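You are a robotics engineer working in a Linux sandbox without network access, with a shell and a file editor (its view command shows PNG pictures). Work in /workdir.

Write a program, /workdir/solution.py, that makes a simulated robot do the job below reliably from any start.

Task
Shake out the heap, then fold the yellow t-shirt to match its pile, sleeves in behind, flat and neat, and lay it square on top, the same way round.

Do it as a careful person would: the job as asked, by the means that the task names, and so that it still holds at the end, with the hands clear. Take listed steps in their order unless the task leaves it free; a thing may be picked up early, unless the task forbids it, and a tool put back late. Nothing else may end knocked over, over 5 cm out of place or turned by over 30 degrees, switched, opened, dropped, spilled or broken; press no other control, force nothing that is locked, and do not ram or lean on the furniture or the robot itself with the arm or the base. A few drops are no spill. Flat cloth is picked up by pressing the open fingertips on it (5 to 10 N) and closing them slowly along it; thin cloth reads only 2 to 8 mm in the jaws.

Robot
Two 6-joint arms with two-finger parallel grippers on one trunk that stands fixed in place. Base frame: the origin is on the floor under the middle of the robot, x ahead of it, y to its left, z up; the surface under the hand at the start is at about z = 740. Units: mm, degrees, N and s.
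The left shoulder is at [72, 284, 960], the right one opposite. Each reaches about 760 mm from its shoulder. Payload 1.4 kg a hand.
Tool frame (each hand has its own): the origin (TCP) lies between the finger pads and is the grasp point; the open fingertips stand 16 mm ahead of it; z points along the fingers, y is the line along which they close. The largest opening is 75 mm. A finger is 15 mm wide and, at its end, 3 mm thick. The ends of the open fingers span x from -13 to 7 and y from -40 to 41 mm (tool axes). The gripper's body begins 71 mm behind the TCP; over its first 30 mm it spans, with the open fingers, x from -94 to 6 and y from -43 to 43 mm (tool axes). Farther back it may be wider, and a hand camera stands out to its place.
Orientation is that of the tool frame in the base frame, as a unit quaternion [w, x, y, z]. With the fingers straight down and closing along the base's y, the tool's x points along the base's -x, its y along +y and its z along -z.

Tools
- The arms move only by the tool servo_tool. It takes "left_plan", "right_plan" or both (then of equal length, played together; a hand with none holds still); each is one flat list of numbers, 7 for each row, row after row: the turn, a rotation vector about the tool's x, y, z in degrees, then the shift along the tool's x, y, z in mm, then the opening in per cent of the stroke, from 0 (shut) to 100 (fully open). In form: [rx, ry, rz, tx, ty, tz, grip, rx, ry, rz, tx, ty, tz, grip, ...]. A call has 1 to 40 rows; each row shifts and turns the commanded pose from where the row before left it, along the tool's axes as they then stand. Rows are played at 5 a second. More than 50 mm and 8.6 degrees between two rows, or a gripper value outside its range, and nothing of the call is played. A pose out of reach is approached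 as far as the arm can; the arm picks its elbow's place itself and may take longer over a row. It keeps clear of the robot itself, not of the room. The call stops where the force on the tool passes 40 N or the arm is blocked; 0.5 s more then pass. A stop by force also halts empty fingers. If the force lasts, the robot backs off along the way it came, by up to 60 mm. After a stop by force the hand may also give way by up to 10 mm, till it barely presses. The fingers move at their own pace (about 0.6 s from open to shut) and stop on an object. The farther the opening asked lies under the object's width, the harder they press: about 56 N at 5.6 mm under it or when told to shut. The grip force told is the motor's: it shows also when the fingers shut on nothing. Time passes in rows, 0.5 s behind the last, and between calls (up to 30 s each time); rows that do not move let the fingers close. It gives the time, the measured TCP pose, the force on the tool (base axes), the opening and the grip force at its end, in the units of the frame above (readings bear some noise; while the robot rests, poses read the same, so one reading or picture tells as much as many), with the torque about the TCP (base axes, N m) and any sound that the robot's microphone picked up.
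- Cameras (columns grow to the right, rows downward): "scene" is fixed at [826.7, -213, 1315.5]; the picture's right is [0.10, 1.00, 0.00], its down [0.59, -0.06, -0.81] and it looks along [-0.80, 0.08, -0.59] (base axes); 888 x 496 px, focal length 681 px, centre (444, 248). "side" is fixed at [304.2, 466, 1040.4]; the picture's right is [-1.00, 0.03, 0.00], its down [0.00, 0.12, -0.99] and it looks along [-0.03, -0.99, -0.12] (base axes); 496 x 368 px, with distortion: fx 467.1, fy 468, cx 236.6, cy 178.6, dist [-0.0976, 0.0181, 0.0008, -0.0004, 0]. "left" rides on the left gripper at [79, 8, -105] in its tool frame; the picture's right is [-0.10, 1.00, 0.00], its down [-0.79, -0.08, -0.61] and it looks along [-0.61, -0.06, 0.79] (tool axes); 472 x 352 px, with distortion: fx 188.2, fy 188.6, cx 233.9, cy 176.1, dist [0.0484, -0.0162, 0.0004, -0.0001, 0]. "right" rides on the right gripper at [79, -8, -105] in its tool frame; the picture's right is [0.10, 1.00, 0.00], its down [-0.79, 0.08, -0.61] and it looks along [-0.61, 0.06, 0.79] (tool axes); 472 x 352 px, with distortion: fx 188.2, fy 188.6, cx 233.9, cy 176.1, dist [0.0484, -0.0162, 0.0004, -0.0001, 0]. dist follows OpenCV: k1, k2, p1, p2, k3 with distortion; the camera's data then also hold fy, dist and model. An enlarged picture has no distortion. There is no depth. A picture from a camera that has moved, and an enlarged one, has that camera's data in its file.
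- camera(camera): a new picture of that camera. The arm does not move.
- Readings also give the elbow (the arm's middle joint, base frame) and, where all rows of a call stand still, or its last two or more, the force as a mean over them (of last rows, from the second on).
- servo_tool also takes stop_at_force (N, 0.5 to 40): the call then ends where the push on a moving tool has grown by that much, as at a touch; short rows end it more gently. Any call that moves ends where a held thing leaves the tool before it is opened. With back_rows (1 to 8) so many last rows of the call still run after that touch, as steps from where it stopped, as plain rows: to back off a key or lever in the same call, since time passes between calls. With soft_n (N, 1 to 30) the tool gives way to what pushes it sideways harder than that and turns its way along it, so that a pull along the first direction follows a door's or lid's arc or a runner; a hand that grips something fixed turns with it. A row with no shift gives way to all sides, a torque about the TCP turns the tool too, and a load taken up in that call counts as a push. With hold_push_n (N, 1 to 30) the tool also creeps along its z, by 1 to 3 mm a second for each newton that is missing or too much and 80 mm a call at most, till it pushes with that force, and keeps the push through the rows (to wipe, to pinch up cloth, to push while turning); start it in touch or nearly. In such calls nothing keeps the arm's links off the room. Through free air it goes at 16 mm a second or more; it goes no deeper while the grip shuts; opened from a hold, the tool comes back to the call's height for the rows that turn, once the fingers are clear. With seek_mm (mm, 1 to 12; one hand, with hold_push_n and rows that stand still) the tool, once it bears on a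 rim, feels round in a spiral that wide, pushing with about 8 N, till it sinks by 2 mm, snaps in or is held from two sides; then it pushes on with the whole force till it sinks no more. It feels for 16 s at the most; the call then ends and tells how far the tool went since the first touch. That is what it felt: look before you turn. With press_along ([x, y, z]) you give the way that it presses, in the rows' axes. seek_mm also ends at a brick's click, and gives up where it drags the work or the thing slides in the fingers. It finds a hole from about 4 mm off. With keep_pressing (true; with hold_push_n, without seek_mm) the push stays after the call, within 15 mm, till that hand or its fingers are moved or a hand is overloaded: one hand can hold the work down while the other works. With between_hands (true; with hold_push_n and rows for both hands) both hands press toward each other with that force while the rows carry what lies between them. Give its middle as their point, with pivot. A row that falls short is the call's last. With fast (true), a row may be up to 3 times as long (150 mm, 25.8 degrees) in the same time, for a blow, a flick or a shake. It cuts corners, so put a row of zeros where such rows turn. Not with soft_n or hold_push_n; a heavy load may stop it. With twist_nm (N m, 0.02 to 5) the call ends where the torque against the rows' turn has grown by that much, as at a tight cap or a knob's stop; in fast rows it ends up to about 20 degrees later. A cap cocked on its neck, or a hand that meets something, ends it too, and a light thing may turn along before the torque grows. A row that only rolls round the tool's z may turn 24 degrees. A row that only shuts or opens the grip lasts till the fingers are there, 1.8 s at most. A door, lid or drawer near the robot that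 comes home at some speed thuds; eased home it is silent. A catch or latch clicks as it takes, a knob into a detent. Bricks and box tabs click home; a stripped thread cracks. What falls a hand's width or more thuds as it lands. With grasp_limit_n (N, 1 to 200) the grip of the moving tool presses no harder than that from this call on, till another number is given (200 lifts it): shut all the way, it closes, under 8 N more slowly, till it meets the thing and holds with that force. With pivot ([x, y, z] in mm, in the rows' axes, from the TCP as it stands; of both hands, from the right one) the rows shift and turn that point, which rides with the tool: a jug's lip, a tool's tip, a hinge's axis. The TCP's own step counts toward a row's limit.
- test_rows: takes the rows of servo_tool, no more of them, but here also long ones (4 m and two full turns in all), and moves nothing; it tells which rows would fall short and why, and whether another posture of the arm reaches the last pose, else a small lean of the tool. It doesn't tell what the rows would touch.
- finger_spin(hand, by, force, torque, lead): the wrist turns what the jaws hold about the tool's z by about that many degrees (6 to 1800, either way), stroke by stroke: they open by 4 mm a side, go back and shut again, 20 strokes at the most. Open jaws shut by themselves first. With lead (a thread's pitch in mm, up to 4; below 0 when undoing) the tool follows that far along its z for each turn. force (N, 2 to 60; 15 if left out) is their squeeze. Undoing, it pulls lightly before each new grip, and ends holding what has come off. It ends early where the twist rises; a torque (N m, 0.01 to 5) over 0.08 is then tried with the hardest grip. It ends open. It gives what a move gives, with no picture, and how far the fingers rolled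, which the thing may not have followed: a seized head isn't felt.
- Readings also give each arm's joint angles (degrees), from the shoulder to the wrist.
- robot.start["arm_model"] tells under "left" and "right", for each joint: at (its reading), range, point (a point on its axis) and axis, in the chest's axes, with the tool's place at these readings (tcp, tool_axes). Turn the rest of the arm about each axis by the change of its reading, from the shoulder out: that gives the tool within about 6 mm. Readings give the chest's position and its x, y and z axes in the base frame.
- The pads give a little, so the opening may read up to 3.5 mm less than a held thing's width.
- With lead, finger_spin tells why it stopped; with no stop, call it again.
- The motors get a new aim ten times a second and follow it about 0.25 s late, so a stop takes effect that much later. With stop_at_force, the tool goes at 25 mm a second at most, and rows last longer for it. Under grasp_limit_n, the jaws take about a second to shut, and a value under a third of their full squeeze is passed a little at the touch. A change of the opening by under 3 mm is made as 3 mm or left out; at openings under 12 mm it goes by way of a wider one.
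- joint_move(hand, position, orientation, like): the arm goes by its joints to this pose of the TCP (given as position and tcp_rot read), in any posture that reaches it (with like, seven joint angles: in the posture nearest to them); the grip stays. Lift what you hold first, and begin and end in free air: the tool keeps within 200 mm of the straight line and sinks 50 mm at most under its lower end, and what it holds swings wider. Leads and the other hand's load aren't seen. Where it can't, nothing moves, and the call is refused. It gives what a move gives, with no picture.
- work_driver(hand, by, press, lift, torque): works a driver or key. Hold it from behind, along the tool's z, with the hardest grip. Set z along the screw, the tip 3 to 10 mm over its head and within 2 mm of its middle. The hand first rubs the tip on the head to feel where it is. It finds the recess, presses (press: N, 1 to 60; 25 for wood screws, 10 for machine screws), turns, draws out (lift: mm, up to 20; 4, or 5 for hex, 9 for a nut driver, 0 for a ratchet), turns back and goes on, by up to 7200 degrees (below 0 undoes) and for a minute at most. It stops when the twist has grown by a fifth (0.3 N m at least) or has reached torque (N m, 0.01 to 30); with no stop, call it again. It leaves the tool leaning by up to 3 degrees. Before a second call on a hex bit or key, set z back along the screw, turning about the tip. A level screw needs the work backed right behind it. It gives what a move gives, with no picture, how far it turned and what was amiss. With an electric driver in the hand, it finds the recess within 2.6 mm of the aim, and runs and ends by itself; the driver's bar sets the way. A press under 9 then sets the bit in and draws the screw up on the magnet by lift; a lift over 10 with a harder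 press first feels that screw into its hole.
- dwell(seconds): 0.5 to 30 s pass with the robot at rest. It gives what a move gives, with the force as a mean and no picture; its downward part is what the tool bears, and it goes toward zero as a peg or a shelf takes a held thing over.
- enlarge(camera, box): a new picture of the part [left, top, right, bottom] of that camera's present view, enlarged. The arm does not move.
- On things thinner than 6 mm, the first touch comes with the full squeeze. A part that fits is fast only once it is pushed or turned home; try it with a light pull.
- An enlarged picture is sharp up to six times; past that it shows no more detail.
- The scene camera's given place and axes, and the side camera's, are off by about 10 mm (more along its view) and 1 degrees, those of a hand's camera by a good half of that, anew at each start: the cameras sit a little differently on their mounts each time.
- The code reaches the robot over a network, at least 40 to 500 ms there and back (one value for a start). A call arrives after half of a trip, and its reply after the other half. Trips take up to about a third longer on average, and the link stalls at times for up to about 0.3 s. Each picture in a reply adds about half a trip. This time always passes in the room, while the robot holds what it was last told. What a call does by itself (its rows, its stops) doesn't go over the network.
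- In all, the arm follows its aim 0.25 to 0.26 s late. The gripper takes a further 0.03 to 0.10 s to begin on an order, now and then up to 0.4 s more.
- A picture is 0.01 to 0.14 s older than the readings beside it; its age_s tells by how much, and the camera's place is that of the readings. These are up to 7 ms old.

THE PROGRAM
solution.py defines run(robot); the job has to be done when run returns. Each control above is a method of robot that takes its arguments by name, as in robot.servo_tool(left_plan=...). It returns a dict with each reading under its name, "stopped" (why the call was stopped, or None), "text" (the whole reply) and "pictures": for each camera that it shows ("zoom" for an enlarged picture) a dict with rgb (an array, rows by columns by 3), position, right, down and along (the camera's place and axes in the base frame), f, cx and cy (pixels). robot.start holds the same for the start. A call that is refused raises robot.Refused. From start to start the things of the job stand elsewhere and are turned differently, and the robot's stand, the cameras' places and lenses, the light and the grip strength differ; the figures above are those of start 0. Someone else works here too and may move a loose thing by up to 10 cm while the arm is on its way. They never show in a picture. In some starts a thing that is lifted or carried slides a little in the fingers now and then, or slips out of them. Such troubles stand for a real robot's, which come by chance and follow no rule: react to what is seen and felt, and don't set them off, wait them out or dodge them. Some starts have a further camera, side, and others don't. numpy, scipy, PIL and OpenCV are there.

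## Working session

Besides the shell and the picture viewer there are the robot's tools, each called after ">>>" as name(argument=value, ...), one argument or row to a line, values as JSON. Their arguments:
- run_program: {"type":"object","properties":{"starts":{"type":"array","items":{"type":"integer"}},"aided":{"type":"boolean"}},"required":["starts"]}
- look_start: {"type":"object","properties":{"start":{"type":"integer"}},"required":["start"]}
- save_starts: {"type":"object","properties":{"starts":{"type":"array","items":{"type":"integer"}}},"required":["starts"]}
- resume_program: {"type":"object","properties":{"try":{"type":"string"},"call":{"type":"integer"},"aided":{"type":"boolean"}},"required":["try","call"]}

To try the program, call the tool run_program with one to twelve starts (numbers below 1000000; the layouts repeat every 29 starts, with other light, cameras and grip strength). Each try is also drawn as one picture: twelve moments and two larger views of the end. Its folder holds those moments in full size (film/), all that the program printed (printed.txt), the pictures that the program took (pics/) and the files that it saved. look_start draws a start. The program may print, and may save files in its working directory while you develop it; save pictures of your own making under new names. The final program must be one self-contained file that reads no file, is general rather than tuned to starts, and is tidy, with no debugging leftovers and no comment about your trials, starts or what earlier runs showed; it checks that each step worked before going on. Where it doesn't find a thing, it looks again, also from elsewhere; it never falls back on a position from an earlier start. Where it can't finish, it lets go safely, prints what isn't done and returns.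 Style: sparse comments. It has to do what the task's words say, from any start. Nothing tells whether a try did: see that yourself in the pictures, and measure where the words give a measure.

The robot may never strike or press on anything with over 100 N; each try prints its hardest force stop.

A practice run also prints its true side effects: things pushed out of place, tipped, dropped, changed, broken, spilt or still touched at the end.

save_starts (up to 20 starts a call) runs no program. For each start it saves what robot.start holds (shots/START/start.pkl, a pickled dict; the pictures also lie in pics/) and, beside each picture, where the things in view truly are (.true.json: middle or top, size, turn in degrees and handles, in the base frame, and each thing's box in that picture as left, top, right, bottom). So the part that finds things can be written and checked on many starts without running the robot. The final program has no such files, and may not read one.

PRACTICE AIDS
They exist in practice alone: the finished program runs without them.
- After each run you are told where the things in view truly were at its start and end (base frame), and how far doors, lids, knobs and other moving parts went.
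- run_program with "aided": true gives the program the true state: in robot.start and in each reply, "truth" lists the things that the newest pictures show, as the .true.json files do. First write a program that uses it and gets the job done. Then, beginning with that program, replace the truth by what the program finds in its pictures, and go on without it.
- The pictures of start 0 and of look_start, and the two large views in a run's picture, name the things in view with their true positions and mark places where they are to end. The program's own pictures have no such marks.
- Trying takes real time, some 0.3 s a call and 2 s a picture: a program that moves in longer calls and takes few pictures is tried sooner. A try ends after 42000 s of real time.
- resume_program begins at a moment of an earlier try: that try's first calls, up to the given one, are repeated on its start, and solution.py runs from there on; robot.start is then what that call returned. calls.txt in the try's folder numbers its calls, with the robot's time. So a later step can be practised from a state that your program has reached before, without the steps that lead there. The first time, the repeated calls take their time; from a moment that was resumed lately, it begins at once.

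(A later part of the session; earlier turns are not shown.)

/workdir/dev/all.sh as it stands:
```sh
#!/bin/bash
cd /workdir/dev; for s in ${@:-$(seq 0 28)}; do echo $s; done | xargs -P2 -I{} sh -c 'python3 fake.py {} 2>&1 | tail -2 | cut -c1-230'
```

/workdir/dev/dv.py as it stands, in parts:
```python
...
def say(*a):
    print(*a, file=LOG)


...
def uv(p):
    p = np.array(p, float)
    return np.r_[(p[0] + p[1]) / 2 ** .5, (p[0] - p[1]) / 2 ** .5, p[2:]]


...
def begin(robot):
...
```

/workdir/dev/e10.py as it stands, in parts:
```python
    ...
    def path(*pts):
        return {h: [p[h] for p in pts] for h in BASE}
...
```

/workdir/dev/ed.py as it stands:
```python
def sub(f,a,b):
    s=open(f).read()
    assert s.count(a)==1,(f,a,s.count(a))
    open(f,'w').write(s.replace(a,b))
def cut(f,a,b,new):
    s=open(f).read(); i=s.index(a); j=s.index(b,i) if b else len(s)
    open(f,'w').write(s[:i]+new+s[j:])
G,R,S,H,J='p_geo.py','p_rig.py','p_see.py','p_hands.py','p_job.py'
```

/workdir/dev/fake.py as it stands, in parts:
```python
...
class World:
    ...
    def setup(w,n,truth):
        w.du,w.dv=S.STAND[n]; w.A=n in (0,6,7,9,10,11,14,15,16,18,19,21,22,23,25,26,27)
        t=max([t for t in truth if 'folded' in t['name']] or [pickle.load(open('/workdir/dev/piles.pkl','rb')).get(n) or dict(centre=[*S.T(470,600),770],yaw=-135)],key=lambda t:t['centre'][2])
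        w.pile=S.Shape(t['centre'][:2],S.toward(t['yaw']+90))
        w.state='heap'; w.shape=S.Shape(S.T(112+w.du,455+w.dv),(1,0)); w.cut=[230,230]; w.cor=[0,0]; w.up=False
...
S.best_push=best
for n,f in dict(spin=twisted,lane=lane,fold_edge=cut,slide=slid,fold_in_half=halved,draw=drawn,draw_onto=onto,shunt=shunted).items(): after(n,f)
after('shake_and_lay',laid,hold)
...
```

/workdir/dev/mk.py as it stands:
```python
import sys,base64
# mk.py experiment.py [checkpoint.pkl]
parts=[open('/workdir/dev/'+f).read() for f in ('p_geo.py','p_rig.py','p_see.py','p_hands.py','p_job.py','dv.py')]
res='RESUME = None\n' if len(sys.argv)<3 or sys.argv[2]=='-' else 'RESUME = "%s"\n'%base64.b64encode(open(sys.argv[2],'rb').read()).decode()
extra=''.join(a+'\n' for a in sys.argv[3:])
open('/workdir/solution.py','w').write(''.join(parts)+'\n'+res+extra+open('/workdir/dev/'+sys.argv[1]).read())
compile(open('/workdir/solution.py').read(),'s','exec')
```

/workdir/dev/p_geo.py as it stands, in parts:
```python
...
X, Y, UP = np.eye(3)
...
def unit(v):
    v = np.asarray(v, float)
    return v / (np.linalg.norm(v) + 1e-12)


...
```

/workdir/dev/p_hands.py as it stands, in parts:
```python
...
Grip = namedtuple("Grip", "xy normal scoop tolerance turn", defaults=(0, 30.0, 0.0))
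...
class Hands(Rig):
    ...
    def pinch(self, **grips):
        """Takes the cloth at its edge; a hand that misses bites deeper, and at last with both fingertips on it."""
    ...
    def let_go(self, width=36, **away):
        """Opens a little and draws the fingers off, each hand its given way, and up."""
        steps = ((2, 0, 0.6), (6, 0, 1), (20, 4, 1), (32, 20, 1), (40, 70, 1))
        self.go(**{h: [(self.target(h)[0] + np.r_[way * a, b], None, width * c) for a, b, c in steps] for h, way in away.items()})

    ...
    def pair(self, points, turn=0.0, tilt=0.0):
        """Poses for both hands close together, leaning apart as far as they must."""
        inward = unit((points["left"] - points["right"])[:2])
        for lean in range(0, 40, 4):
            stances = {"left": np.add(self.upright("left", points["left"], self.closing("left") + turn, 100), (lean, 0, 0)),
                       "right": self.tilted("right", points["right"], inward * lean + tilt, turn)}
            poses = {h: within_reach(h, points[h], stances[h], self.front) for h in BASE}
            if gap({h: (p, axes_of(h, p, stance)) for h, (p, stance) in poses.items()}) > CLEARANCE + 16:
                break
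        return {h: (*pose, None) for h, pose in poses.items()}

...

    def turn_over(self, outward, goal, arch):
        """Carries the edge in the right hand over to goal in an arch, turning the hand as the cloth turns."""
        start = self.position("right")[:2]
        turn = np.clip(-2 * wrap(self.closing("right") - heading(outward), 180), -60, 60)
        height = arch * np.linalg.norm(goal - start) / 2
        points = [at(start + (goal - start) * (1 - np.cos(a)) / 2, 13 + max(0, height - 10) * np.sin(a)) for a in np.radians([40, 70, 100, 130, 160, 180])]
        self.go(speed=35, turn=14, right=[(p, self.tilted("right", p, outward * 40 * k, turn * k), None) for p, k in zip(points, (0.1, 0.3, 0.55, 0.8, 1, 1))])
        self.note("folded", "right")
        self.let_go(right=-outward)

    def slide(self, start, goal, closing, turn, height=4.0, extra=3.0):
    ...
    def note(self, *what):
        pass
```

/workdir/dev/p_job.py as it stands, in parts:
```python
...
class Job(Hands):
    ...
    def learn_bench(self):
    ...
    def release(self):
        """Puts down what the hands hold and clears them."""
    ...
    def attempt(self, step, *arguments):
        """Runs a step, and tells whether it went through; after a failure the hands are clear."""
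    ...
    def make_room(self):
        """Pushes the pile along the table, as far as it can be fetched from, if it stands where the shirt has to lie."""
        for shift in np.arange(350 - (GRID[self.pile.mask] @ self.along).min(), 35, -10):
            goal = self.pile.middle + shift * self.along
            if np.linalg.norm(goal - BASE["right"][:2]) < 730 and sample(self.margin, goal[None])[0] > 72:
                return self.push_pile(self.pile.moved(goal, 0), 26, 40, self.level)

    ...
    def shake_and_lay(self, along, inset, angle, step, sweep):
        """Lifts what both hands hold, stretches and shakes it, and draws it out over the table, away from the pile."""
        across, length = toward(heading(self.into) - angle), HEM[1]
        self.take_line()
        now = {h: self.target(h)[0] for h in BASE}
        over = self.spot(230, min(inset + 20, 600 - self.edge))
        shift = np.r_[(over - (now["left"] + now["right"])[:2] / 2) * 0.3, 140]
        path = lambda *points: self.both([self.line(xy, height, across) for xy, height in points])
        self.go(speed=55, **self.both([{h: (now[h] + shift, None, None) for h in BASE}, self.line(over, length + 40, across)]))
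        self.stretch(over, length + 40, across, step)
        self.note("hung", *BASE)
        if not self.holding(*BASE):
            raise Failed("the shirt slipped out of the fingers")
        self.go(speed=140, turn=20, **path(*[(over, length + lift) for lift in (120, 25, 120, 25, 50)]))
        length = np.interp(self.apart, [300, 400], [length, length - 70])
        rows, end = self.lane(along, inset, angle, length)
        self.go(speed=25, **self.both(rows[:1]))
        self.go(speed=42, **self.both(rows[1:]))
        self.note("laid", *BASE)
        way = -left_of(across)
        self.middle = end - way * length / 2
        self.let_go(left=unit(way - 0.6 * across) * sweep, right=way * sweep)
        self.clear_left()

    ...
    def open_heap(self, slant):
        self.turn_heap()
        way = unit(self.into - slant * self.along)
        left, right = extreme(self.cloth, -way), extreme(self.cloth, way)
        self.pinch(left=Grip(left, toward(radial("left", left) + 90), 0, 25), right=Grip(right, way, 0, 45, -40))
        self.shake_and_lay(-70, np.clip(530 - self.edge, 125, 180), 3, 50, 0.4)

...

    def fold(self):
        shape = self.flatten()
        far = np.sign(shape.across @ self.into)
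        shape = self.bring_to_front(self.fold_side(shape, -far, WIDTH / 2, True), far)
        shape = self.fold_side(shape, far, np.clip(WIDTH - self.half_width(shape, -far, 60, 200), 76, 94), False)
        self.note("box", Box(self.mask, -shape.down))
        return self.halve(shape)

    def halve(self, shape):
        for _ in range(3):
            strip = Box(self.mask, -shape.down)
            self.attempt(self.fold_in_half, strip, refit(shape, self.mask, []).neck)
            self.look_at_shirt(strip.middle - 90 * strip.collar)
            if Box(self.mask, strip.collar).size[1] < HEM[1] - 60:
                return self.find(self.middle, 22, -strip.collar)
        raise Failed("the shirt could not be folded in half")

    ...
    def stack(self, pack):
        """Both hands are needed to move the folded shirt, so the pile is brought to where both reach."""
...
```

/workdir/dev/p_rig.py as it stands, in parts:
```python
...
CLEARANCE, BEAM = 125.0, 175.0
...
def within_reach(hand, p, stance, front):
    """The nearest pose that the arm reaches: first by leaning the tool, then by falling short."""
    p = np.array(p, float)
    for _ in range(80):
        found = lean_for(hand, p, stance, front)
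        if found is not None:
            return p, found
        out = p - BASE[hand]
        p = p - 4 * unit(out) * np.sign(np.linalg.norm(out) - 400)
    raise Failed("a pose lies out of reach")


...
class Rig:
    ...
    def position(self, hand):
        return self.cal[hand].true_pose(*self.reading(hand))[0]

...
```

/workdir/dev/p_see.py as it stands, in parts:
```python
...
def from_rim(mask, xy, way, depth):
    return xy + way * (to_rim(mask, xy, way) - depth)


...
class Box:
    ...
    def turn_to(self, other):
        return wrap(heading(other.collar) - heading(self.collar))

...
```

View /workdir/runs/016_start0/film.png

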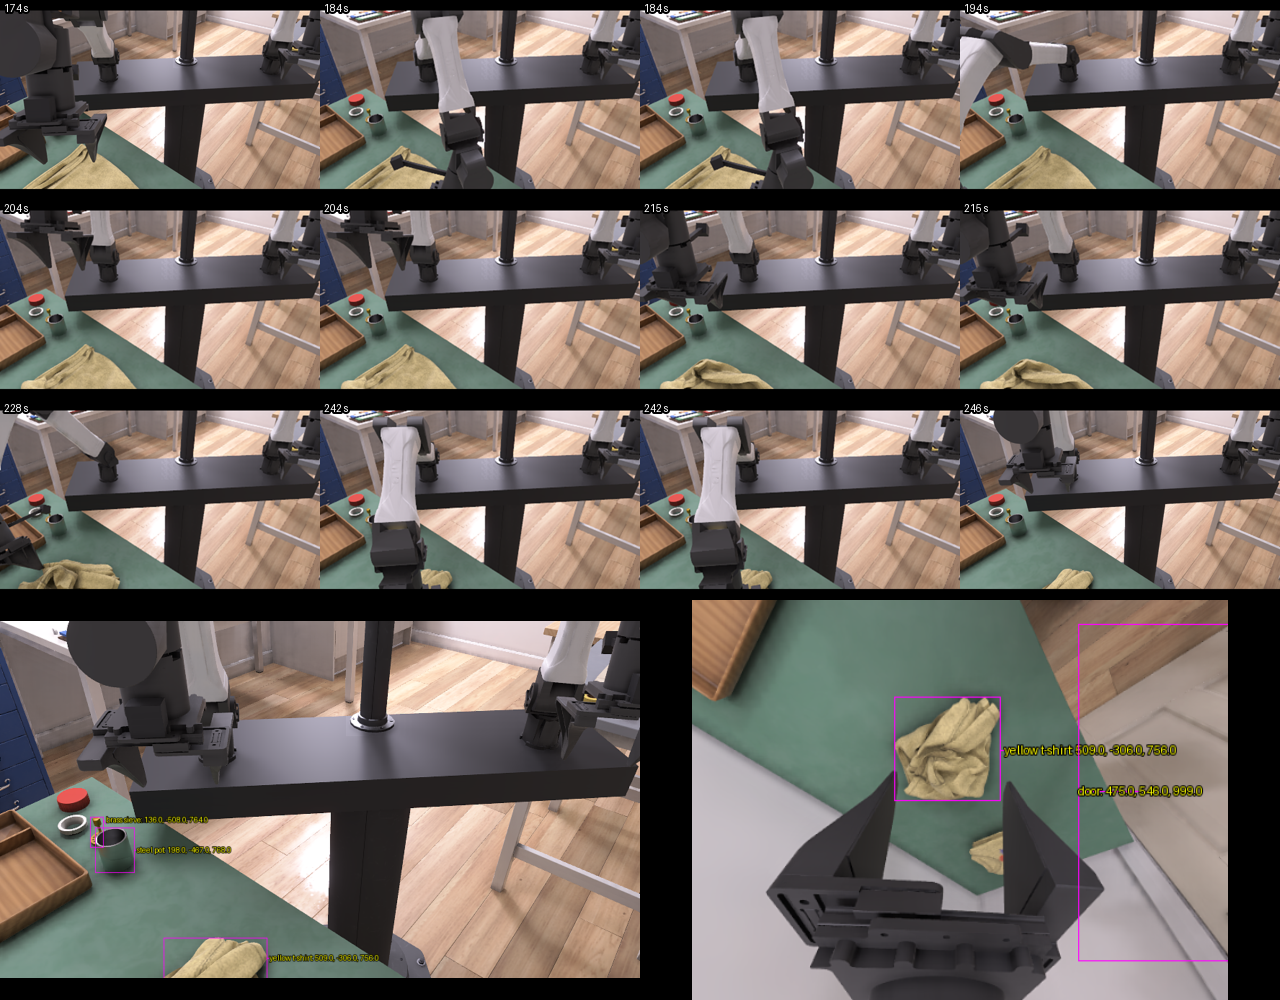

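```bash
cd /workdir/dev; cat > /tmp/ed4.py <<'EOF'
import sys; sys.path.insert(0,'/workdir/dev')
from ed import *
sub(H,'inward * lean + tilt, turn)}','inward * lean + tilt * (1 - lean / 40), turn)}')
sub(H,'def turn_over(self, outward, goal, arch):','def turn_over(self, outward, goal, arch, tilt=40, floor=13):')
sub(H,'13 + max(0, height - 10) * np.sin(a))','floor + max(0, height - floor + 3) * np.sin(a))')
sub(H,'outward * 40 * k','outward * tilt * k')
sub(H,'''        self.note("folded", "right")
''','''        self.note("folded", "right")
        if tilt != 40: self.note("snap")
''')
sub(J,'''    def fold(self):''','''    def fold_by_collar(self, strip, neck):
        """Turns the collar end of the strip over onto its hem end."""
        down = -strip.collar
        self.pinch(right=Grip(from_rim(self.mask, neck + 60 * down, -down, 14 if SCOOP else 17), -down, SCOOP, 15))
        first = self.position("right")[:2]
        levels = self.cloth @ down
        top, hem = np.percentile(levels, [0.2, 99])
        aside = np.diff([np.percentile(self.cloth[abs(levels - level) < 40] @ strip.across, [2, 98]).mean() for level in (top + 80, hem - 70)])
        way = down * (top + hem + 18 - 2 * (first - self.shift["right"]) @ down) + strip.across * aside
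        self.note("half", hem - top, aside, uv(way))
        self.turn_over(-down, first + way, 0.74, 55, 20)
        self.note("snap")

    def fold(self):''')
sub(J,'self.attempt(self.fold_in_half, strip','self.attempt(self.fold_in_half if SCOOP is None else self.fold_by_collar, strip')
sub('fake.py','fold_in_half=halved','fold_in_half=halved,fold_by_collar=halved')
EOF
python3 /tmp/ed4.py
cat > e62.py <<'EOF'

PITCH, PEAK, SPEED, SCOOP = 20, 85, 20, None


def run(robot):
    global PITCH, PEAK, SPEED, SCOOP
    g, _ = begin(robot)
    n = g.robot.number
    PEAK, SPEED = [(85, 20), (100, 20), (70, 20), (85, 35)][n % 4]
    SCOOP = {5: 0, 2: 11, 10: 0, 21: 11, 6: 0, 4: 11, 7: 11, 1: 0}.get(n)
    say("variant", SCOOP, PEAK, SPEED)
    try:
        g.learn_bench()
        g.make_room()
        g.stack(g.fold())
    except Failed as failure:
        say("GAVE UP", failure)
        g.release()
    say("END", g.robot.t, "home", uv(g.home.middle), "pile", uv(g.pile.middle), g.home.turn_to(g.pile))
EOF
python3 mk.py e62.py && time ./all.sh 0 3 5 21 1 8 2 6; grep -h "lane\|halved\|half" /tmp/fake{0,5,21,1}/log.txt; grep -h -A1 "half " /tmp/fake{5,21}/log.txt
```

```text
start 3 ['FAILED a pose lies out of reach', 'FAILED the arms would come too close', 'END 341.1999999999997 home [510. 547.] pile [510. 547.] -1.3899192810058594'] pushes 3 slides 1
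start 0 ['FAILED a pose lies out of reach', 'FAILED the arms would come too close', 'END 356.9999999999995 home [473. 642.] pile [468. 633.] -4.977489471435547'] pushes 3 slides 1
start 5 ['END 315.7999999999997 home [456. 605.] pile [456. 605.] -1.4687995910644531'] pushes 4 slides 2
start 21 ['FAILED a pose lies out of reach', 'FAILED a pose lies out of reach', 'END 385.7999999999996 home [338. 660.] pile [340. 662.] 0.2734832763672159'] pushes 4 slides 1
start 1 ['END 295.19999999999976 home [484. 621.] pile [478. 626.] 3.814697265625e-06'] pushes 3 slides 1
start 8 ['END 311.8 home [510. 532.] pile [499. 527.] 1.4163665771484375'] pushes 4 slides 1
start 2 ['FAILED a pose lies out of reach', 'FAILED the arms would come too close', 'END 344.59999999999974 home [377. 622.] pile [371. 617.] 4.000942230224609'] pushes 3 slides 1
start 6 ['FAILED a pose lies out of reach', 'FAILED the arms would come too close', 'END 357.3999999999998 home [414. 669.] pile [408. 669.] -2.4226818084716513'] pushes 3 slides 1
    lane [-55. 530.] 385.0 430.29
    lane [-55. 530.] 385.0 431.8
    lane [-60. 543.] 455.0 267.67
    half 380.58 [0.] [-346.   -3.] [-347.   -3.]
halved   #228 t=245.2 l uv [-85. 408. 758.] err [ 0. -0. -0.] F [0. 0. 0.] open 3 st [ 49. -25. -30.]
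halved   #228 t=245.2 r uv [-88. 522. 758.] err [0. 0. 0.] F [0. 0. 0.] open 3 st [  -7.   17. -108.]
    lane [-72. 577.] 385.0 429.42
    lane [-52. 582.] 434.2 264.38
    half 380.15 [-0.] [-326.   -7.]
    lane [-55. 530.] 385.0 427.27
    lane [-55. 530.] 385.0 423.19
    lane [-55. 530.] 385.0 431.69
    lane [-95. 592.] 433.45 268.65
    half 381.44 [-0.] [-339.    2.]
    lane [-40. 530.] 385.0 429.91
    lane [-10. 543.] 415.0 264.51
    half 380.9 [0.] [-327.  -13.]
    half 380.15 [-0.] [-326.   -7.]
folded   #190 t=198.6 r uv [-78. 564. 760.] err [ 0. -0. -0.] F [0. 0. 0.] open 3 st [24. 51. 29.]
--
    half 381.44 [-0.] [-339.    2.]
folded   #255 t=280.2 r uv [-91. 519. 760.] err [0. 0. 0.] F [0. 0. 0.] open 3 st [20. 52. 26.]
real	1m45.155s
user	3m4.624s
sys	0m12.214s
```

```bash
cd /workdir/dev; head -50 /tmp/fake0/log.txt | cut -c1-170; grep -h "lane\|laid" ../runs/055_start{0,3,8,9,21}/log.txt | cut -c1-140 | head -40; grep -h "body" ../runs/055_*/log.txt
```

```text
variant None 85 20
== cal #43 t=40 real 1 top 852.0 open 0.21
== find #47 t=43 real 6 top 852.0 open 0.21
    box [473. 642.] theta 91 [180. 198.] fill 0.99
== shirt #53 t=47 real 6 top 852.0 open 0.21
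    fit 17.06 41.63 20.0 0.19 False [190. 514.] [-98. -21.]
    heap 0 180
in heap  #55 t=52.0 r uv [112. 455. 775.] err [0. 0. 0.] F [0. 0. 0.] open 30.0 st [  0.  -0. 105.]
== shirt #62 t=63 real 7 top 852.0 open 0.21
    heap 229 -16.41
    aim left [-0. -0.] 0.97 [0. 0. 0.]
    aim right [ 2. -0.] 0.98 [0. 0. 0.]
pressed  #66 t=66.4 l uv [164. 393. 742.] err [ 0. -0. 21.] F [ 0.  0. 21.] open 26.0 st [24.  0.  0.]
pressed  #66 t=66.4 r uv [ 62. 506. 742.] err [ 0.  0. 14.] F [ 0.  0. 12.] open 26.0 st [ 0.  0. -2.]
closed   #67 t=67.8 l uv [153. 390. 742.] err [ 0. -0. 24.] F [ 0.  0. 24.] open 3 st [24.  0.  0.]
closed   #67 t=67.8 r uv [ 69. 498. 742.] err [ 0.  0. 17.] F [ 0.  0. 15.] open 3 st [ 0.  0. -2.]
pinched  #68 t=68.6 l uv [151. 403. 755.] err [ 0. -0.  0.] F [0. 0. 0.] open 3 st [24.  0.  0.]
pinched  #68 t=68.6 r uv [ 70. 499. 752.] err [0. 0. 0.] F [0. 0. 0.] open 3 st [ 0.  0. -2.]
    stretch 175.78 175.75
    stretch 225.78 225.75
    stretch 275.78 275.76
    stretch 325.78 325.77
    stretch 375.78 375.77
    stretch 425.78 420.69
    stretch 475.78 428.29
hung     #76 t=76.6 l uv [ 241.  333. 1161.] err [-1. 27.  0.] F [0. 0. 0.] open 3 st [ 46.  -0. -28.]
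hung     #76 t=76.6 r uv [ 219.  760. 1170.] err [  1. -27.  -0.] F [0. 0. 0.] open 3 st [ 73.  -0. -48.]
    lane [-55. 530.] 385.0 430.29
laid     #80 t=83.6 l uv [-44. 320. 746.] err [-0.  5. -0.] F [0. 0. 0.] open 3 st [ 30. -25. -30.]
laid     #80 t=83.6 r uv [-66. 740. 746.] err [ 0. -5.  0.] F [0. 0. 0.] open 3 st [  0.   0. -72.]
    FAILED a pose lies out of reach
== shirt #91 t=94 real 9 top 852.0 open 0.21
    fit 17.1 40.43 20.0 0.19 True [181. 525.] [-94. -33.]
    heap 299 -19.52
    FAILED the arms would come too close
== shirt #101 t=102 real 10 top 852.0 open 0.21
    fit 17.09 40.11 20.0 0.19 True [ 40. 387.] [95. 31.]
    heap 229 -16.45
    aim left [-2. -0.] 0.96 [0. 0. 0.]
    aim right [ 2. -0.] 0.98 [0. 0. 0.]
pressed  #105 t=106.2 l uv [113. 372. 742.] err [ 0. -0. 20.] F [ 0.  0. 21.] open 26.0 st [28.  0.  0.]
pressed  #105 t=106.2 r uv [111. 526. 742.] err [ 0.  0. 16.] F [ 0.  0. 14.] open 26.0 st [  0.   0. -44.]
closed   #106 t=107.6 l uv [103. 368. 742.] err [ 0. -0. 23.] F [ 0.  0. 24.] open 3 st [28. -0.  0.]
closed   #106 t=107.6 r uv [111. 514. 742.] err [ 0.  0. 19.] F [ 0.  0. 17.] open 3 st [  0.   0. -44.]
pinched  #107 t=108.4 l uv [100. 380. 755.] err [ 0. -0.  0.] F [0. 0. 0.] open 3 st [28.  0.  0.]
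pinched  #107 t=108.4 r uv [112. 516. 752.] err [0. 0. 0.] F [0. 0. 0.] open 3 st [  0.   0. -44.]
    stretch 185.94 185.92
    stretch 235.94 235.92
    stretch 285.94 285.93
    stretch 335.94 335.94
    lane [359. 551.] [-74. 525.] 329.44
laid     #98 t=147.6 l uv [-62. 375. 755.] err [ 3. 14. 10.] F [ 1. -3.  1.] open 3.0 st [ 34. -25. -30.]
laid     #98 t=147.6 r uv [-82. 681. 746.] err [ 2. -9. -1.] F [ 1. -0.  4.] open 2.4 st [ -0.  -0. -63.]
    lane [338. 648.] [-99. 535.] 305.32
laid     #122 t=179.7 l uv [-60. 398. 757.] err [ 2. 11. 11.] F [ 2. -2.  1.] open 2.7 st [ 37. -25.  20.]
laid     #122 t=179.7 r uv [-131.  680.  750.] err [ 6. -3.  4.] F [0. 1. 1.] open 3.0 st [ -0.  -0. -25.]
    lane [341. 649.] [-99. 535.] 262.75
laid     #186 t=260.7 l uv [-67. 425. 755.] err [ 0. 17.  9.] F [ 1. -1.  2.] open 2.1 st [ 45. -25.  -5.]
laid     #186 t=260.7 r uv [-131.  661.  750.] err [ 2. -1.  4.] F [2. 0. 5.] open 3.3 st [ -0.  -0. -94.]
GAVE UP the shirt could not be laid out flat
    lane [372. 552.] [-12. 530.] 434.85
laid     #70 t=93.7 l uv [  7. 330. 755.] err [ 7. 17.  8.] F [-0.  1.  1.] open 1.9 st [ 30. -18. -30.]
laid     #70 t=93.7 r uv [-23. 740. 753.] err [ 1. -7.  7.] F [ 2. -1.  1.] open 2.6 st [  0.  -0. -70.]
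    lane [344. 668.] [-97. 556.] 287.88
laid     #93 t=124.5 l uv [-59. 433. 764.] err [ 3. 17. 17.] F [0. 1. 0.] open 3.3 st [ 47. -25. -10.]
laid     #93 t=124.5 r uv [-124.  692.  749.] err [ 8. -4.  3.] F [1. 1. 3.] open 2.6 st [ 0. -0. 15.]
laid     #267 t=360.6 l uv [271. 459. 797.] err [-7.  7.  3.] F [-0.  2.  1.] open 6.3 st [ 46.   0. -15.]
laid     #267 t=360.6 r uv [272. 606. 800.] err [-3.  3.  7.] F [1. 1. 2.] open 4.4 st [17. 13. 56.]
    lane [436. 487.] [ 53. 470.] 435.48
    lane [375. 655.] [-67. 548.] 292.02
laid     #109 t=149.1 l uv [-20. 419. 766.] err [12. 14. 20.] F [ 1. -2.  1.] open 3.4 st [ 40. -24.  -9.]
laid     #109 t=149.1 r uv [-95. 683. 748.] err [ 6. -7.  2.] F [ 2. -2.  2.] open 3.1 st [  0.  -0. -49.]
    lane [375. 655.] [-67. 548.] 290.72
laid     #133 t=185.2 l uv [-21. 421. 767.] err [12. 14. 22.] F [ 1. -2.  2.] open 2.8 st [ 40. -24. -25.]
laid     #133 t=185.2 r uv [-94. 682. 748.] err [ 7. -8.  2.] F [1. 2. 2.] open 2.4 st [ 0. -0. 10.]
    lane [390. 518.] [  8. 500.] 449.76
    lane [350. 663.] [-92. 555.] 289.65
laid     #128 t=220.8 l uv [-43. 431. 769.] err [14. 17. 23.] F [0. 0. 2.] open 3.1 st [ 47. -25.  -9.]
laid     #128 t=220.8 r uv [-122.  689.  748.] err [ 4. -7.  2.] F [ 1. -1.  2.] open 3.0 st [  0.  -0. -68.]
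    lane [332. 658.] [-92. 555.] 327.59
laid     #152 t=258.5 l uv [-39. 413. 761.] err [14. 17. 15.] F [-0.  0.  1.] open 2.4 st [ 42. -25. -20.]
laid     #152 t=258.5 r uv [-121.  711.  750.] err [ 9. -3.  4.] F [ 1. -2.  2.] open 2.2 st [ 0. -0. 35.]
    lane [346. 551.] [-54. 530.] 376.95
laid     #112 t=172.0 l uv [-38. 359. 757.] err [ 6. 17. 11.] F [ 1. -2.  1.] open 2.7 st [ 30. -25. -30.]
laid     #112 t=172.0 r uv [-60. 711. 747.] err [ 4. -7.  1.] F [2. 0. 3.] open 1.4 st [ -0.  -0. -89.]
    lane [347. 705.] [-94. 595.] 299.46
laid     #136 t=202.9 l uv [-53. 462. 761.] err [ 5. 12. 15.] F [ 2. -0. -0.] open 2.0 st [ 57. -25. -11.]
laid     #136 t=202.9 r uv [-122.  734.  752.] err [ 8. -7.  6.] F [ 1. -0.  0.] open 1.7 st [-0. -0. 28.]
laid     #294 t=399.2 l uv [270. 493. 802.] err [-6.  2.  7.] F [-0. -3.  0.] open 3.7 st [46.  0. -9.]
laid     #294 t=399.2 r uv [261. 647. 798.] err [-5.  0.  4.] F [-2. -2.  0.] open 5.4 st [21. 12. 58.]
   !! call 84 left hand out of reach, approached as far as the arm can: row 14 (row 14: the arm would meet the robot's body; short by 7.0 mm and 1.0 degrees)
   !! call 103 left hand out of reach, approached as far as the arm can: row 14 (row 14: the arm would meet the robot's body; short by 9.0 mm and 1.0 degrees)
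```

```bash
cd /workdir/dev; python3 - <<'EOF'
from ed import *
sub(R,'p = p - 4 * unit(out) * np.sign(np.linalg.norm(out) - 400)','p = p + 4 * (X if p[0] < BEAM + 40 else unit(out) * np.sign(400 - np.linalg.norm(out)))')
sub(J,'''        self.let_go(left=unit(way - 0.6 * across) * sweep, right=way * sweep)''','''        self.let_go(left=unit(way - 0.6 * across) * sweep, right=way * max(sweep, 0.4))''')
sub(J,'3, 50, 0.4)','3, 50, 0)')
EOF
python3 mk.py e62.py && time ./all.sh 0 3 21 6
```

```text
start 3 ['END 301.4 home [510. 547.] pile [510. 547.] -1.3899192810058594'] pushes 3 slides 1
start 0 ['END 317.19999999999976 home [473. 642.] pile [468. 633.] -4.977489471435547'] pushes 3 slides 1
start 21 ['END 322.19999999999976 home [338. 660.] pile [340. 662.] 0.2734832763672159'] pushes 4 slides 1
start 6 ['END 309.9999999999998 home [414. 669.] pile [408. 669.] -2.4226818084716513'] pushes 3 slides 1
real	0m52.471s
user	1m36.139s
sys	0m6.107s
```

>>> run_program(
  starts=[0,1,2,3,4,5,6,7,8,9,10,21],
  aided=true,
)

```text
start 0: the program ran to its end; ended at 312 s after 200 calls; force stops 0; side effects: none; picture: runs/056_start0/film.png
truly, at the start (base frame, mm): yellow t-shirt middle [401.0, -243.0, 773.0], its own corners (two of the hem, then the upper outer ends) [[326.0, -189.0, 750.0], [365.0, -263.0, 741.0], [410.0, -346.0, 745.0], [432.0, -153.0, 741.0]], the middle of its top edge [488.0, -274.0, 745.0], 21% lying open; steel pot middle [198.0, -467.0, 768.0], turned 135.0 degrees; brass sieve middle [136.0, -508.0, 764.0], turned 135.0 degrees; splash ring middle [98.0, -567.0, 747.0], turned 135.0 degrees; washer lid middle [19.0, -589.0, 750.0], turned 135.0 degrees; wooden caddy middle [251.0, -675.0, 756.0], turned -135.0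 degrees
truly, at the end (base frame, mm): yellow t-shirt middle [437.0, -369.0, 749.0], its own corners (two of the hem, then the upper outer ends) [[358.0, -423.0, 744.0], [325.0, -319.0, 755.0], [516.0, -172.0, 748.0], [470.0, -435.0, 741.0]], the middle of its top edge [610.0, -385.0, 748.0], 69% lying open; steel pot middle [198.0, -467.0, 768.0], turned 135.0 degrees; brass sieve middle [136.0, -508.0, 764.0], turned 135.0 degrees; door middle [475.0, 546.0, 999.0], turned to 0.0 degrees (shut 0.0, open 100.0); splash ring middle [98.0, -567.0, 747.0], turned 135.0 degrees; wooden caddy middle [251.0, -675.0, 756.0], turned -135.0 degrees; washer lid middle [19.0, -589.0, 750.0], turned 135.0 degrees
truly, parts that move: door turns from 0 (shut) to 100 (open) degrees: 0 at the start, 0 to 0 on the way, 0 at the end; door lever turns from 0 (shut) to 40 (open) degrees: -0 at the start, -0 to -0 on the way, -0 at the end

start 1: the program ran to its end; ended at 412 s after 266 calls; force stops 0; side effects: tee pile was pushed out of place; picture: runs/056_start1/film.png
truly, at the start (base frame, mm): yellow t-shirt middle [434.0, -209.0, 773.0], its own corners (two of the hem, then the upper outer ends) [[509.0, -264.0, 750.0], [469.0, -190.0, 741.0], [424.0, -107.0, 745.0], [402.0, -300.0, 741.0]], the middle of its top edge [346.0, -178.0, 745.0], 21% lying open; steel pot middle [233.0, -431.0, 768.0], turned 135.0 degrees; brass sieve middle [171.0, -472.0, 764.0], turned 135.0 degrees; splash ring middle [133.0, -532.0, 747.0], turned 135.0 degrees; wooden caddy middle [286.0, -640.0, 756.0], turned -135.0 degrees; washer lid middle [54.0, -554.0, 750.0], turned 135.0 degrees
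truly, at the end (base frame, mm): yellow t-shirt middle [354.0, -317.0, 760.0], its own corners (two of the hem, then the upper outer ends) [[327.0, -414.0, 746.0], [279.0, -368.0, 756.0], [356.0, -300.0, 745.0], [392.0, -301.0, 748.0]], the middle of its top edge [319.0, -349.0, 760.0], 26% lying open; steel pot middle [233.0, -431.0, 768.0], turned 135.0 degrees; brass sieve middle [171.0, -472.0, 764.0], turned 135.0 degrees; splash ring middle [133.0, -532.0, 747.0], turned 135.0 degrees; wooden caddy middle [286.0, -640.0, 756.0], turned -135.0 degrees; washer lid middle [54.0, -554.0, 750.0], turned 135.0 degrees; door middle [511.0, 581.0, 999.0], turned to 0.0 degrees (shut 0.0, open 100.0); door lever middle [715.0, 377.0, 1021.0], turned to -0.0 degrees (shut 0.0, open 40.0)
truly, parts that move: door turns from 0 (shut) to 100 (open) degrees: 0 at the start, 0 to 0 on the way, 0 at the end; door lever turns from 0 (shut) to 40 (open) degrees: -0 at the start, -0 to -0 on the way, -0 at the end

start 2: the program ran to its end; ended at 389 s after 271 calls; force stops 0; side effects: none; picture: runs/056_start2/film.png
truly, at the start (base frame, mm): yellow t-shirt middle [398.0, -315.0, 773.0], its own corners (two of the hem, then the upper outer ends) [[473.0, -370.0, 750.0], [434.0, -296.0, 741.0], [389.0, -213.0, 745.0], [367.0, -406.0, 741.0]], the middle of its top edge [311.0, -285.0, 745.0], 21% lying open; steel pot middle [198.0, -537.0, 768.0], turned 135.0 degrees; brass sieve middle [136.0, -578.0, 764.0], turned 135.0 degrees; splash ring middle [98.0, -638.0, 747.0], turned 135.0 degrees; wooden caddy middle [251.0, -746.0, 756.0], turned -135.0 degrees; washer lid middle [19.0, -660.0, 750.0], turned 135.0 degrees
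truly, at the end (base frame, mm): yellow t-shirt middle [717.0, -173.0, 795.0], its own corners (two of the hem, then the upper outer ends) [[805.0, -212.0, 788.0], [758.0, -255.0, 785.0], [735.0, -162.0, 807.0], [673.0, -138.0, 785.0]], the middle of its top edge [763.0, -240.0, 791.0], 26% lying open; folded yellow t-shirt middle [707.0, -149.0, 770.0], turned -146.0 degrees; door middle [475.0, 475.0, 999.0], turned to 0.0 degrees (shut 0.0, open 100.0); folded yellow t-shirt middle [702.0, -179.0, 750.0], turned -156.0 degrees; door lever middle [679.0, 271.0, 1021.0], turned to -0.0 degrees (shut 0.0, open 40.0)
truly, parts that move: door turns from 0 (shut) to 100 (open) degrees: 0 at the start, 0 to 0 on the way, 0 at the end; door lever turns from 0 (shut) to 40 (open) degrees: -0 at the start, -0 to -0 on the way, -0 at the end

start 3: the program ran to its end; ended at 406 s after 304 calls; force stops 0; side effects: tee pile was pushed out of place; tee pile was pushed out of place; picture: runs/056_start3/film.png
truly, at the start (base frame, mm): yellow t-shirt middle [398.0, -245.0, 773.0], its own corners (two of the hem, then the upper outer ends) [[473.0, -299.0, 750.0], [434.0, -225.0, 741.0], [389.0, -142.0, 745.0], [367.0, -335.0, 741.0]], the middle of its top edge [311.0, -214.0, 745.0], 21% lying open; steel pot middle [198.0, -467.0, 768.0], turned 135.0 degrees; door middle [475.0, 546.0, 999.0], turned to 0.0 degrees (shut 0.0, open 100.0); brass sieve middle [136.0, -508.0, 764.0], turned 135.0 degrees; door lever middle [679.0, 342.0, 1021.0], turned to -0.0 degrees (shut 0.0, open 40.0); splash ring middle [98.0, -567.0, 747.0], turned 135.0 degrees; washer lid middle [19.0, -589.0, 750.0], turned 135.0 degrees; wooden caddy middle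 [251.0, -675.0, 756.0], turned -135.0 degrees
truly, at the end (base frame, mm): yellow t-shirt middle [797.0, 19.0, 794.0], its own corners (two of the hem, then the upper outer ends) [[851.0, -42.0, 789.0], [789.0, -42.0, 788.0], [779.0, -12.0, 787.0], [791.0, 22.0, 785.0]], the middle of its top edge [833.0, -69.0, 788.0], 31% lying open; folded yellow t-shirt middle [748.0, -3.0, 750.0], turned 176.0 degrees; door middle [475.0, 546.0, 999.0], turned to 0.0 degrees (shut 0.0, open 100.0); door lever middle [679.0, 342.0, 1021.0], turned to -0.0 degrees (shut 0.0, open 40.0); folded yellow t-shirt middle [799.0, 12.0, 770.0], turned -164.0 degrees
truly, parts that move: door turns from 0 (shut) to 100 (open) degrees: 0 at the start, 0 to 0 on the way, 0 at the end; door lever turns from 0 (shut) to 40 (open) degrees: -0 at the start, -0 to -0 on the way, -0 at the end

start 4: the program ran to its end; ended at 481 s after 323 calls; force stops 0; side effects: tee pile was pushed out of place; picture: runs/056_start4/film.png
truly, at the start (base frame, mm): yellow t-shirt middle [398.0, -245.0, 773.0], its own corners (two of the hem, then the upper outer ends) [[473.0, -299.0, 750.0], [434.0, -225.0, 741.0], [389.0, -142.0, 745.0], [367.0, -335.0, 741.0]], the middle of its top edge [311.0, -214.0, 745.0], 21% lying open; steel pot middle [198.0, -467.0, 768.0], turned 135.0 degrees; brass sieve middle [136.0, -508.0, 764.0], turned 135.0 degrees; splash ring middle [98.0, -567.0, 747.0], turned 135.0 degrees; washer lid middle [19.0, -589.0, 750.0], turned 135.0 degrees; wooden caddy middle [251.0, -675.0, 756.0], turned -135.0 degrees
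truly, at the end (base frame, mm): yellow t-shirt middle [736.0, -42.0, 792.0], its own corners (two of the hem, then the upper outer ends) [[828.0, -20.0, 774.0], [806.0, -89.0, 790.0], [726.0, -8.0, 797.0], [688.0, -58.0, 799.0]], the middle of its top edge [834.0, -48.0, 777.0], 30% lying open; folded yellow t-shirt middle [674.0, -125.0, 750.0], turned -136.0 degrees; folded yellow t-shirt middle [760.0, -52.0, 766.0], turned -98.0 degrees; door middle [475.0, 546.0, 999.0], turned to 0.0 degrees (shut 0.0, open 100.0); door lever middle [679.0, 342.0, 1021.0], turned to -0.0 degrees (shut 0.0, open 40.0)
truly, parts that move: door turns from 0 (shut) to 100 (open) degrees: 0 at the start, 0 to 0 on the way, 0 at the end; door lever turns from 0 (shut) to 40 (open) degrees: -0 at the start, -0 to -0 on the way, -0 at the end

start 5: the program ran to its end; ended at 407 s after 289 calls; force stops 0; side effects: tee pile was pushed out of place; picture: runs/056_start5/film.png
truly, at the start (base frame, mm): yellow t-shirt middle [434.0, -351.0, 773.0], its own corners (two of the hem, then the upper outer ends) [[509.0, -405.0, 750.0], [469.0, -331.0, 741.0], [424.0, -248.0, 745.0], [402.0, -441.0, 741.0]], the middle of its top edge [346.0, -320.0, 745.0], 21% lying open; door middle [511.0, 440.0, 999.0], turned to 0.0 degrees (shut 0.0, open 100.0); steel pot middle [233.0, -573.0, 768.0], turned 135.0 degrees; brass sieve middle [171.0, -614.0, 764.0], turned 135.0 degrees; splash ring middle [133.0, -673.0, 747.0], turned 135.0 degrees; door lever middle [715.0, 236.0, 1021.0], turned to -0.0 degrees (shut 0.0, open 40.0); washer lid middle [54.0, -695.0, 750.0], turned 135.0 degrees
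truly, at the end (base frame, mm): yellow t-shirt middle [567.0, -221.0, 792.0], its own corners (two of the hem, then the upper outer ends) [[609.0, -358.0, 754.0], [503.0, -274.0, 790.0], [582.0, -228.0, 786.0], [581.0, -198.0, 789.0]], the middle of its top edge [545.0, -269.0, 795.0], 35% lying open; door middle [511.0, 440.0, 999.0], turned to 0.0 degrees (shut 0.0, open 100.0); steel pot middle [233.0, -573.0, 768.0], turned 135.0 degrees; brass sieve middle [171.0, -614.0, 764.0], turned 135.0 degrees; door lever middle [715.0, 236.0, 1021.0], turned to -0.0 degrees (shut 0.0, open 40.0); splash ring middle [133.0, -673.0, 747.0], turned 135.0 degrees; folded yellow t-shirt middle [565.0, -227.0, 770.0], turned 158.0 degrees; folded yellow t-shirt middle [572.0, -220.0, 750.0], turned 158.0 degrees
truly, parts that move: door turns from 0 (shut) to 100 (open) degrees: 0 at the start, 0 to 0 on the way, 0 at the end; door lever turns from 0 (shut) to 40 (open) degrees: -0 at the start, -0 to -0 on the way, -0 at the end

start 6: the program ran to its end; ended at 543 s after 324 calls; force stops 0; side effects: none; picture: runs/056_start6/film.png
truly, at the start (base frame, mm): yellow t-shirt middle [436.0, -279.0, 773.0], its own corners (two of the hem, then the upper outer ends) [[361.0, -224.0, 750.0], [400.0, -298.0, 741.0], [445.0, -381.0, 745.0], [468.0, -188.0, 741.0]], the middle of its top edge [524.0, -309.0, 745.0], 21% lying open; steel pot middle [233.0, -502.0, 768.0], turned 135.0 degrees; brass sieve middle [171.0, -543.0, 764.0], turned 135.0 degrees; splash ring middle [133.0, -602.0, 747.0], turned 135.0 degrees
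truly, at the end (base frame, mm): yellow t-shirt middle [804.0, -129.0, 792.0], its own corners (two of the hem, then the upper outer ends) [[847.0, -211.0, 796.0], [796.0, -238.0, 788.0], [811.0, -89.0, 796.0], [827.0, -129.0, 800.0]], the middle of its top edge [831.0, -192.0, 799.0], 34% lying open; folded yellow t-shirt middle [801.0, -164.0, 770.0], turned -152.0 degrees; folded yellow t-shirt middle [795.0, -156.0, 750.0], turned -153.0 degrees; door middle [511.0, 511.0, 999.0], turned to 0.0 degrees (shut 0.0, open 100.0); door lever middle [715.0, 306.0, 1021.0], turned to -0.0 degrees (shut 0.0, open 40.0)
truly, parts that move: door turns from 0 (shut) to 100 (open) degrees: 0 at the start, 0 to 0 on the way, 0 at the end; door lever turns from 0 (shut) to 40 (open) degrees: -0 at the start, -0 to -0 on the way, -0 at the end

start 7: the program ran to its end; ended at 228 s after 170 calls; force stops 0; side effects: none; picture: runs/056_start7/film.png
truly, at the start (base frame, mm): yellow t-shirt middle [401.0, -243.0, 773.0], its own corners (two of the hem, then the upper outer ends) [[326.0, -189.0, 750.0], [365.0, -263.0, 741.0], [410.0, -346.0, 745.0], [432.0, -153.0, 741.0]], the middle of its top edge [488.0, -274.0, 745.0], 21% lying open; steel pot middle [198.0, -467.0, 768.0], turned 135.0 degrees; brass sieve middle [136.0, -508.0, 764.0], turned 135.0 degrees; splash ring middle [98.0, -567.0, 747.0], turned 135.0 degrees; washer lid middle [19.0, -589.0, 750.0], turned 135.0 degrees
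truly, at the end (base frame, mm): yellow t-shirt middle [417.0, -449.0, 750.0], its own corners (two of the hem, then the upper outer ends) [[373.0, -371.0, 747.0], [304.0, -293.0, 742.0], [536.0, -292.0, 751.0], [432.0, -628.0, 749.0]], the middle of its top edge [508.0, -522.0, 745.0], 60% lying open; steel pot middle [198.0, -467.0, 768.0], turned 135.0 degrees; brass sieve middle [136.0, -508.0, 764.0], turned 135.0 degrees; splash ring middle [98.0, -567.0, 747.0], turned 135.0 degrees; door middle [475.0, 546.0, 999.0], turned to 0.0 degrees (shut 0.0, open 100.0); wooden caddy middle [251.0, -675.0, 756.0], turned -135.0 degrees; door lever middle [679.0, 342.0, 1021.0], turned to -0.0 degrees (shut 0.0, open 40.0); washer lid middle [19.0, -589.0, 750.0], turned 135.0 degrees
truly, parts that move: door turns from 0 (shut) to 100 (open) degrees: 0 at the start, 0 to 0 on the way, 0 at the end; door lever turns from 0 (shut) to 40 (open) degrees: -0 at the start, -0 to -0 on the way, -0 at the end

start 8: the program ran to its end; ended at 484 s after 325 calls; force stops 0; side effects: tee pile was pushed out of place; picture: runs/056_start8/film.png
truly, at the start (base frame, mm): yellow t-shirt middle [434.0, -209.0, 773.0], its own corners (two of the hem, then the upper outer ends) [[509.0, -264.0, 750.0], [469.0, -190.0, 741.0], [424.0, -107.0, 745.0], [402.0, -300.0, 741.0]], the middle of its top edge [346.0, -178.0, 745.0], 21% lying open; steel pot middle [233.0, -431.0, 768.0], turned 135.0 degrees; brass sieve middle [171.0, -472.0, 764.0], turned 135.0 degrees; splash ring middle [133.0, -532.0, 747.0], turned 135.0 degrees
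truly, at the end (base frame, mm): yellow t-shirt middle [764.0, -19.0, 795.0], its own corners (two of the hem, then the upper outer ends) [[827.0, -1.0, 788.0], [814.0, -76.0, 787.0], [816.0, -26.0, 802.0], [753.0, -7.0, 786.0]], the middle of its top edge [851.0, -36.0, 791.0], 28% lying open; folded yellow t-shirt middle [714.0, -79.0, 750.0], turned -136.0 degrees; folded yellow t-shirt middle [763.0, -24.0, 770.0], turned -113.0 degrees; door middle [511.0, 581.0, 999.0], turned to 0.0 degrees (shut 0.0, open 100.0)
truly, parts that move: door turns from 0 (shut) to 100 (open) degrees: 0 at the start, 0 to 0 on the way, 0 at the end; door lever turns from 0 (shut) to 40 (open) degrees: -0 at the start, -0 to -0 on the way, -0 at the end

start 9: the program ran to its end; ended at 358 s after 213 calls; force stops 0; side effects: none; picture: runs/056_start9/film.png
truly, at the start (base frame, mm): yellow t-shirt middle [401.0, -243.0, 773.0], its own corners (two of the hem, then the upper outer ends) [[326.0, -189.0, 750.0], [365.0, -263.0, 741.0], [410.0, -346.0, 745.0], [432.0, -153.0, 741.0]], the middle of its top edge [488.0, -274.0, 745.0], 21% lying open; steel pot middle [198.0, -467.0, 768.0], turned 135.0 degrees; brass sieve middle [136.0, -508.0, 764.0], turned 135.0 degrees; splash ring middle [98.0, -567.0, 747.0], turned 135.0 degrees; washer lid middle [19.0, -589.0, 750.0], turned 135.0 degrees
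truly, at the end (base frame, mm): yellow t-shirt middle [446.0, -375.0, 745.0], its own corners (two of the hem, then the upper outer ends) [[623.0, -305.0, 742.0], [482.0, -155.0, 742.0], [221.0, -302.0, 756.0], [559.0, -545.0, 741.0]], the middle of its top edge [340.0, -513.0, 747.0], 90% lying open; steel pot middle [198.0, -467.0, 768.0], turned 135.0 degrees; brass sieve middle [136.0, -508.0, 764.0], turned 135.0 degrees; splash ring middle [98.0, -567.0, 747.0], turned 135.0 degrees; wooden caddy middle [251.0, -675.0, 756.0], turned -135.0 degrees; door middle [475.0, 546.0, 999.0], turned to 0.0 degrees (shut 0.0, open 100.0); door lever middle [679.0, 342.0, 1021.0], turned to -0.0 degrees (shut 0.0, open 40.0); washer lid middle [19.0, -589.0, 750.0], turned 135.0 degrees
truly, parts that move: door turns from 0 (shut) to 100 (open) degrees: 0 at the start, 0 to 0 on the way, 0 at the end; door lever turns from 0 (shut) to 40 (open) degrees: -0 at the start, -0 to -0 on the way, -0 at the end

start 10: the program ran to its end; ended at 365 s after 228 calls; force stops 0; side effects: none; picture: runs/056_start10/film.png
truly, at the start (base frame, mm): yellow t-shirt middle [401.0, -314.0, 773.0], its own corners (two of the hem, then the upper outer ends) [[326.0, -260.0, 750.0], [365.0, -333.0, 741.0], [410.0, -416.0, 745.0], [432.0, -223.0, 741.0]], the middle of its top edge [488.0, -345.0, 745.0], 21% lying open; steel pot middle [198.0, -537.0, 768.0], turned 135.0 degrees
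truly, at the end (base frame, mm): yellow t-shirt middle [474.0, -333.0, 748.0], its own corners (two of the hem, then the upper outer ends) [[439.0, -410.0, 752.0], [286.0, -254.0, 738.0], [560.0, -170.0, 758.0], [591.0, -489.0, 746.0]], the middle of its top edge [640.0, -283.0, 742.0], 65% lying open; steel pot middle [198.0, -537.0, 768.0], turned 135.0 degrees; door middle [475.0, 475.0, 999.0], turned to 0.0 degrees (shut 0.0, open 100.0); brass sieve middle [136.0, -578.0, 764.0], turned 135.0 degrees; door lever middle [679.0, 271.0, 1021.0], turned to -0.0 degrees (shut 0.0, open 40.0); splash ring middle [98.0, -638.0, 747.0], turned 135.0 degrees; wooden caddy middle [251.0, -746.0, 756.0], turned -135.0 degrees
truly, parts that move: door turns from 0 (shut) to 100 (open) degrees: 0 at the start, 0 to 0 on the way, 0 at the end; door lever turns from 0 (shut) to 40 (open) degrees: -0 at the start, -0 to -0 on the way, -0 at the end

start 21: the program ran to its end; ended at 340 s after 238 calls; force stops 0; side effects: tee pile was pushed out of place; picture: runs/056_start21/film.png
truly, at the start (base frame, mm): yellow t-shirt middle [365.0, -349.0, 773.0], its own corners (two of the hem, then the upper outer ends) [[290.0, -295.0, 750.0], [330.0, -369.0, 741.0], [375.0, -452.0, 745.0], [397.0, -259.0, 741.0]], the middle of its top edge [453.0, -380.0, 745.0], 21% lying open; door middle [440.0, 440.0, 999.0], turned to 0.0 degrees (shut 0.0, open 100.0); steel pot middle [163.0, -573.0, 768.0], turned 135.0 degrees; door lever middle [644.0, 236.0, 1021.0], turned to -0.0 degrees (shut 0.0, open 40.0); brass sieve middle [100.0, -614.0, 764.0], turned 135.0 degrees
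truly, at the end (base frame, mm): yellow t-shirt middle [493.0, -366.0, 748.0], its own corners (two of the hem, then the upper outer ends) [[379.0, -569.0, 742.0], [267.0, -364.0, 750.0], [538.0, -207.0, 779.0], [644.0, -417.0, 768.0]], the middle of its top edge [646.0, -300.0, 742.0], 80% lying open; door middle [440.0, 440.0, 999.0], turned to 0.0 degrees (shut 0.0, open 100.0); door lever middle [644.0, 236.0, 1021.0], turned to -0.0 degrees (shut 0.0, open 40.0); steel pot middle [163.0, -573.0, 768.0], turned 135.0 degrees; brass sieve middle [100.0, -614.0, 764.0], turned 135.0 degrees; splash ring middle [62.0, -673.0, 747.0], turned 135.0 degrees
truly, parts that move: door turns from 0 (shut) to 100 (open) degrees: 0 at the start, 0 to 0 on the way, 0 at the end; door lever turns from 0 (shut) to 40 (open) degrees: -0 at the start, -0 to -0 on the way, -0 at the end
```

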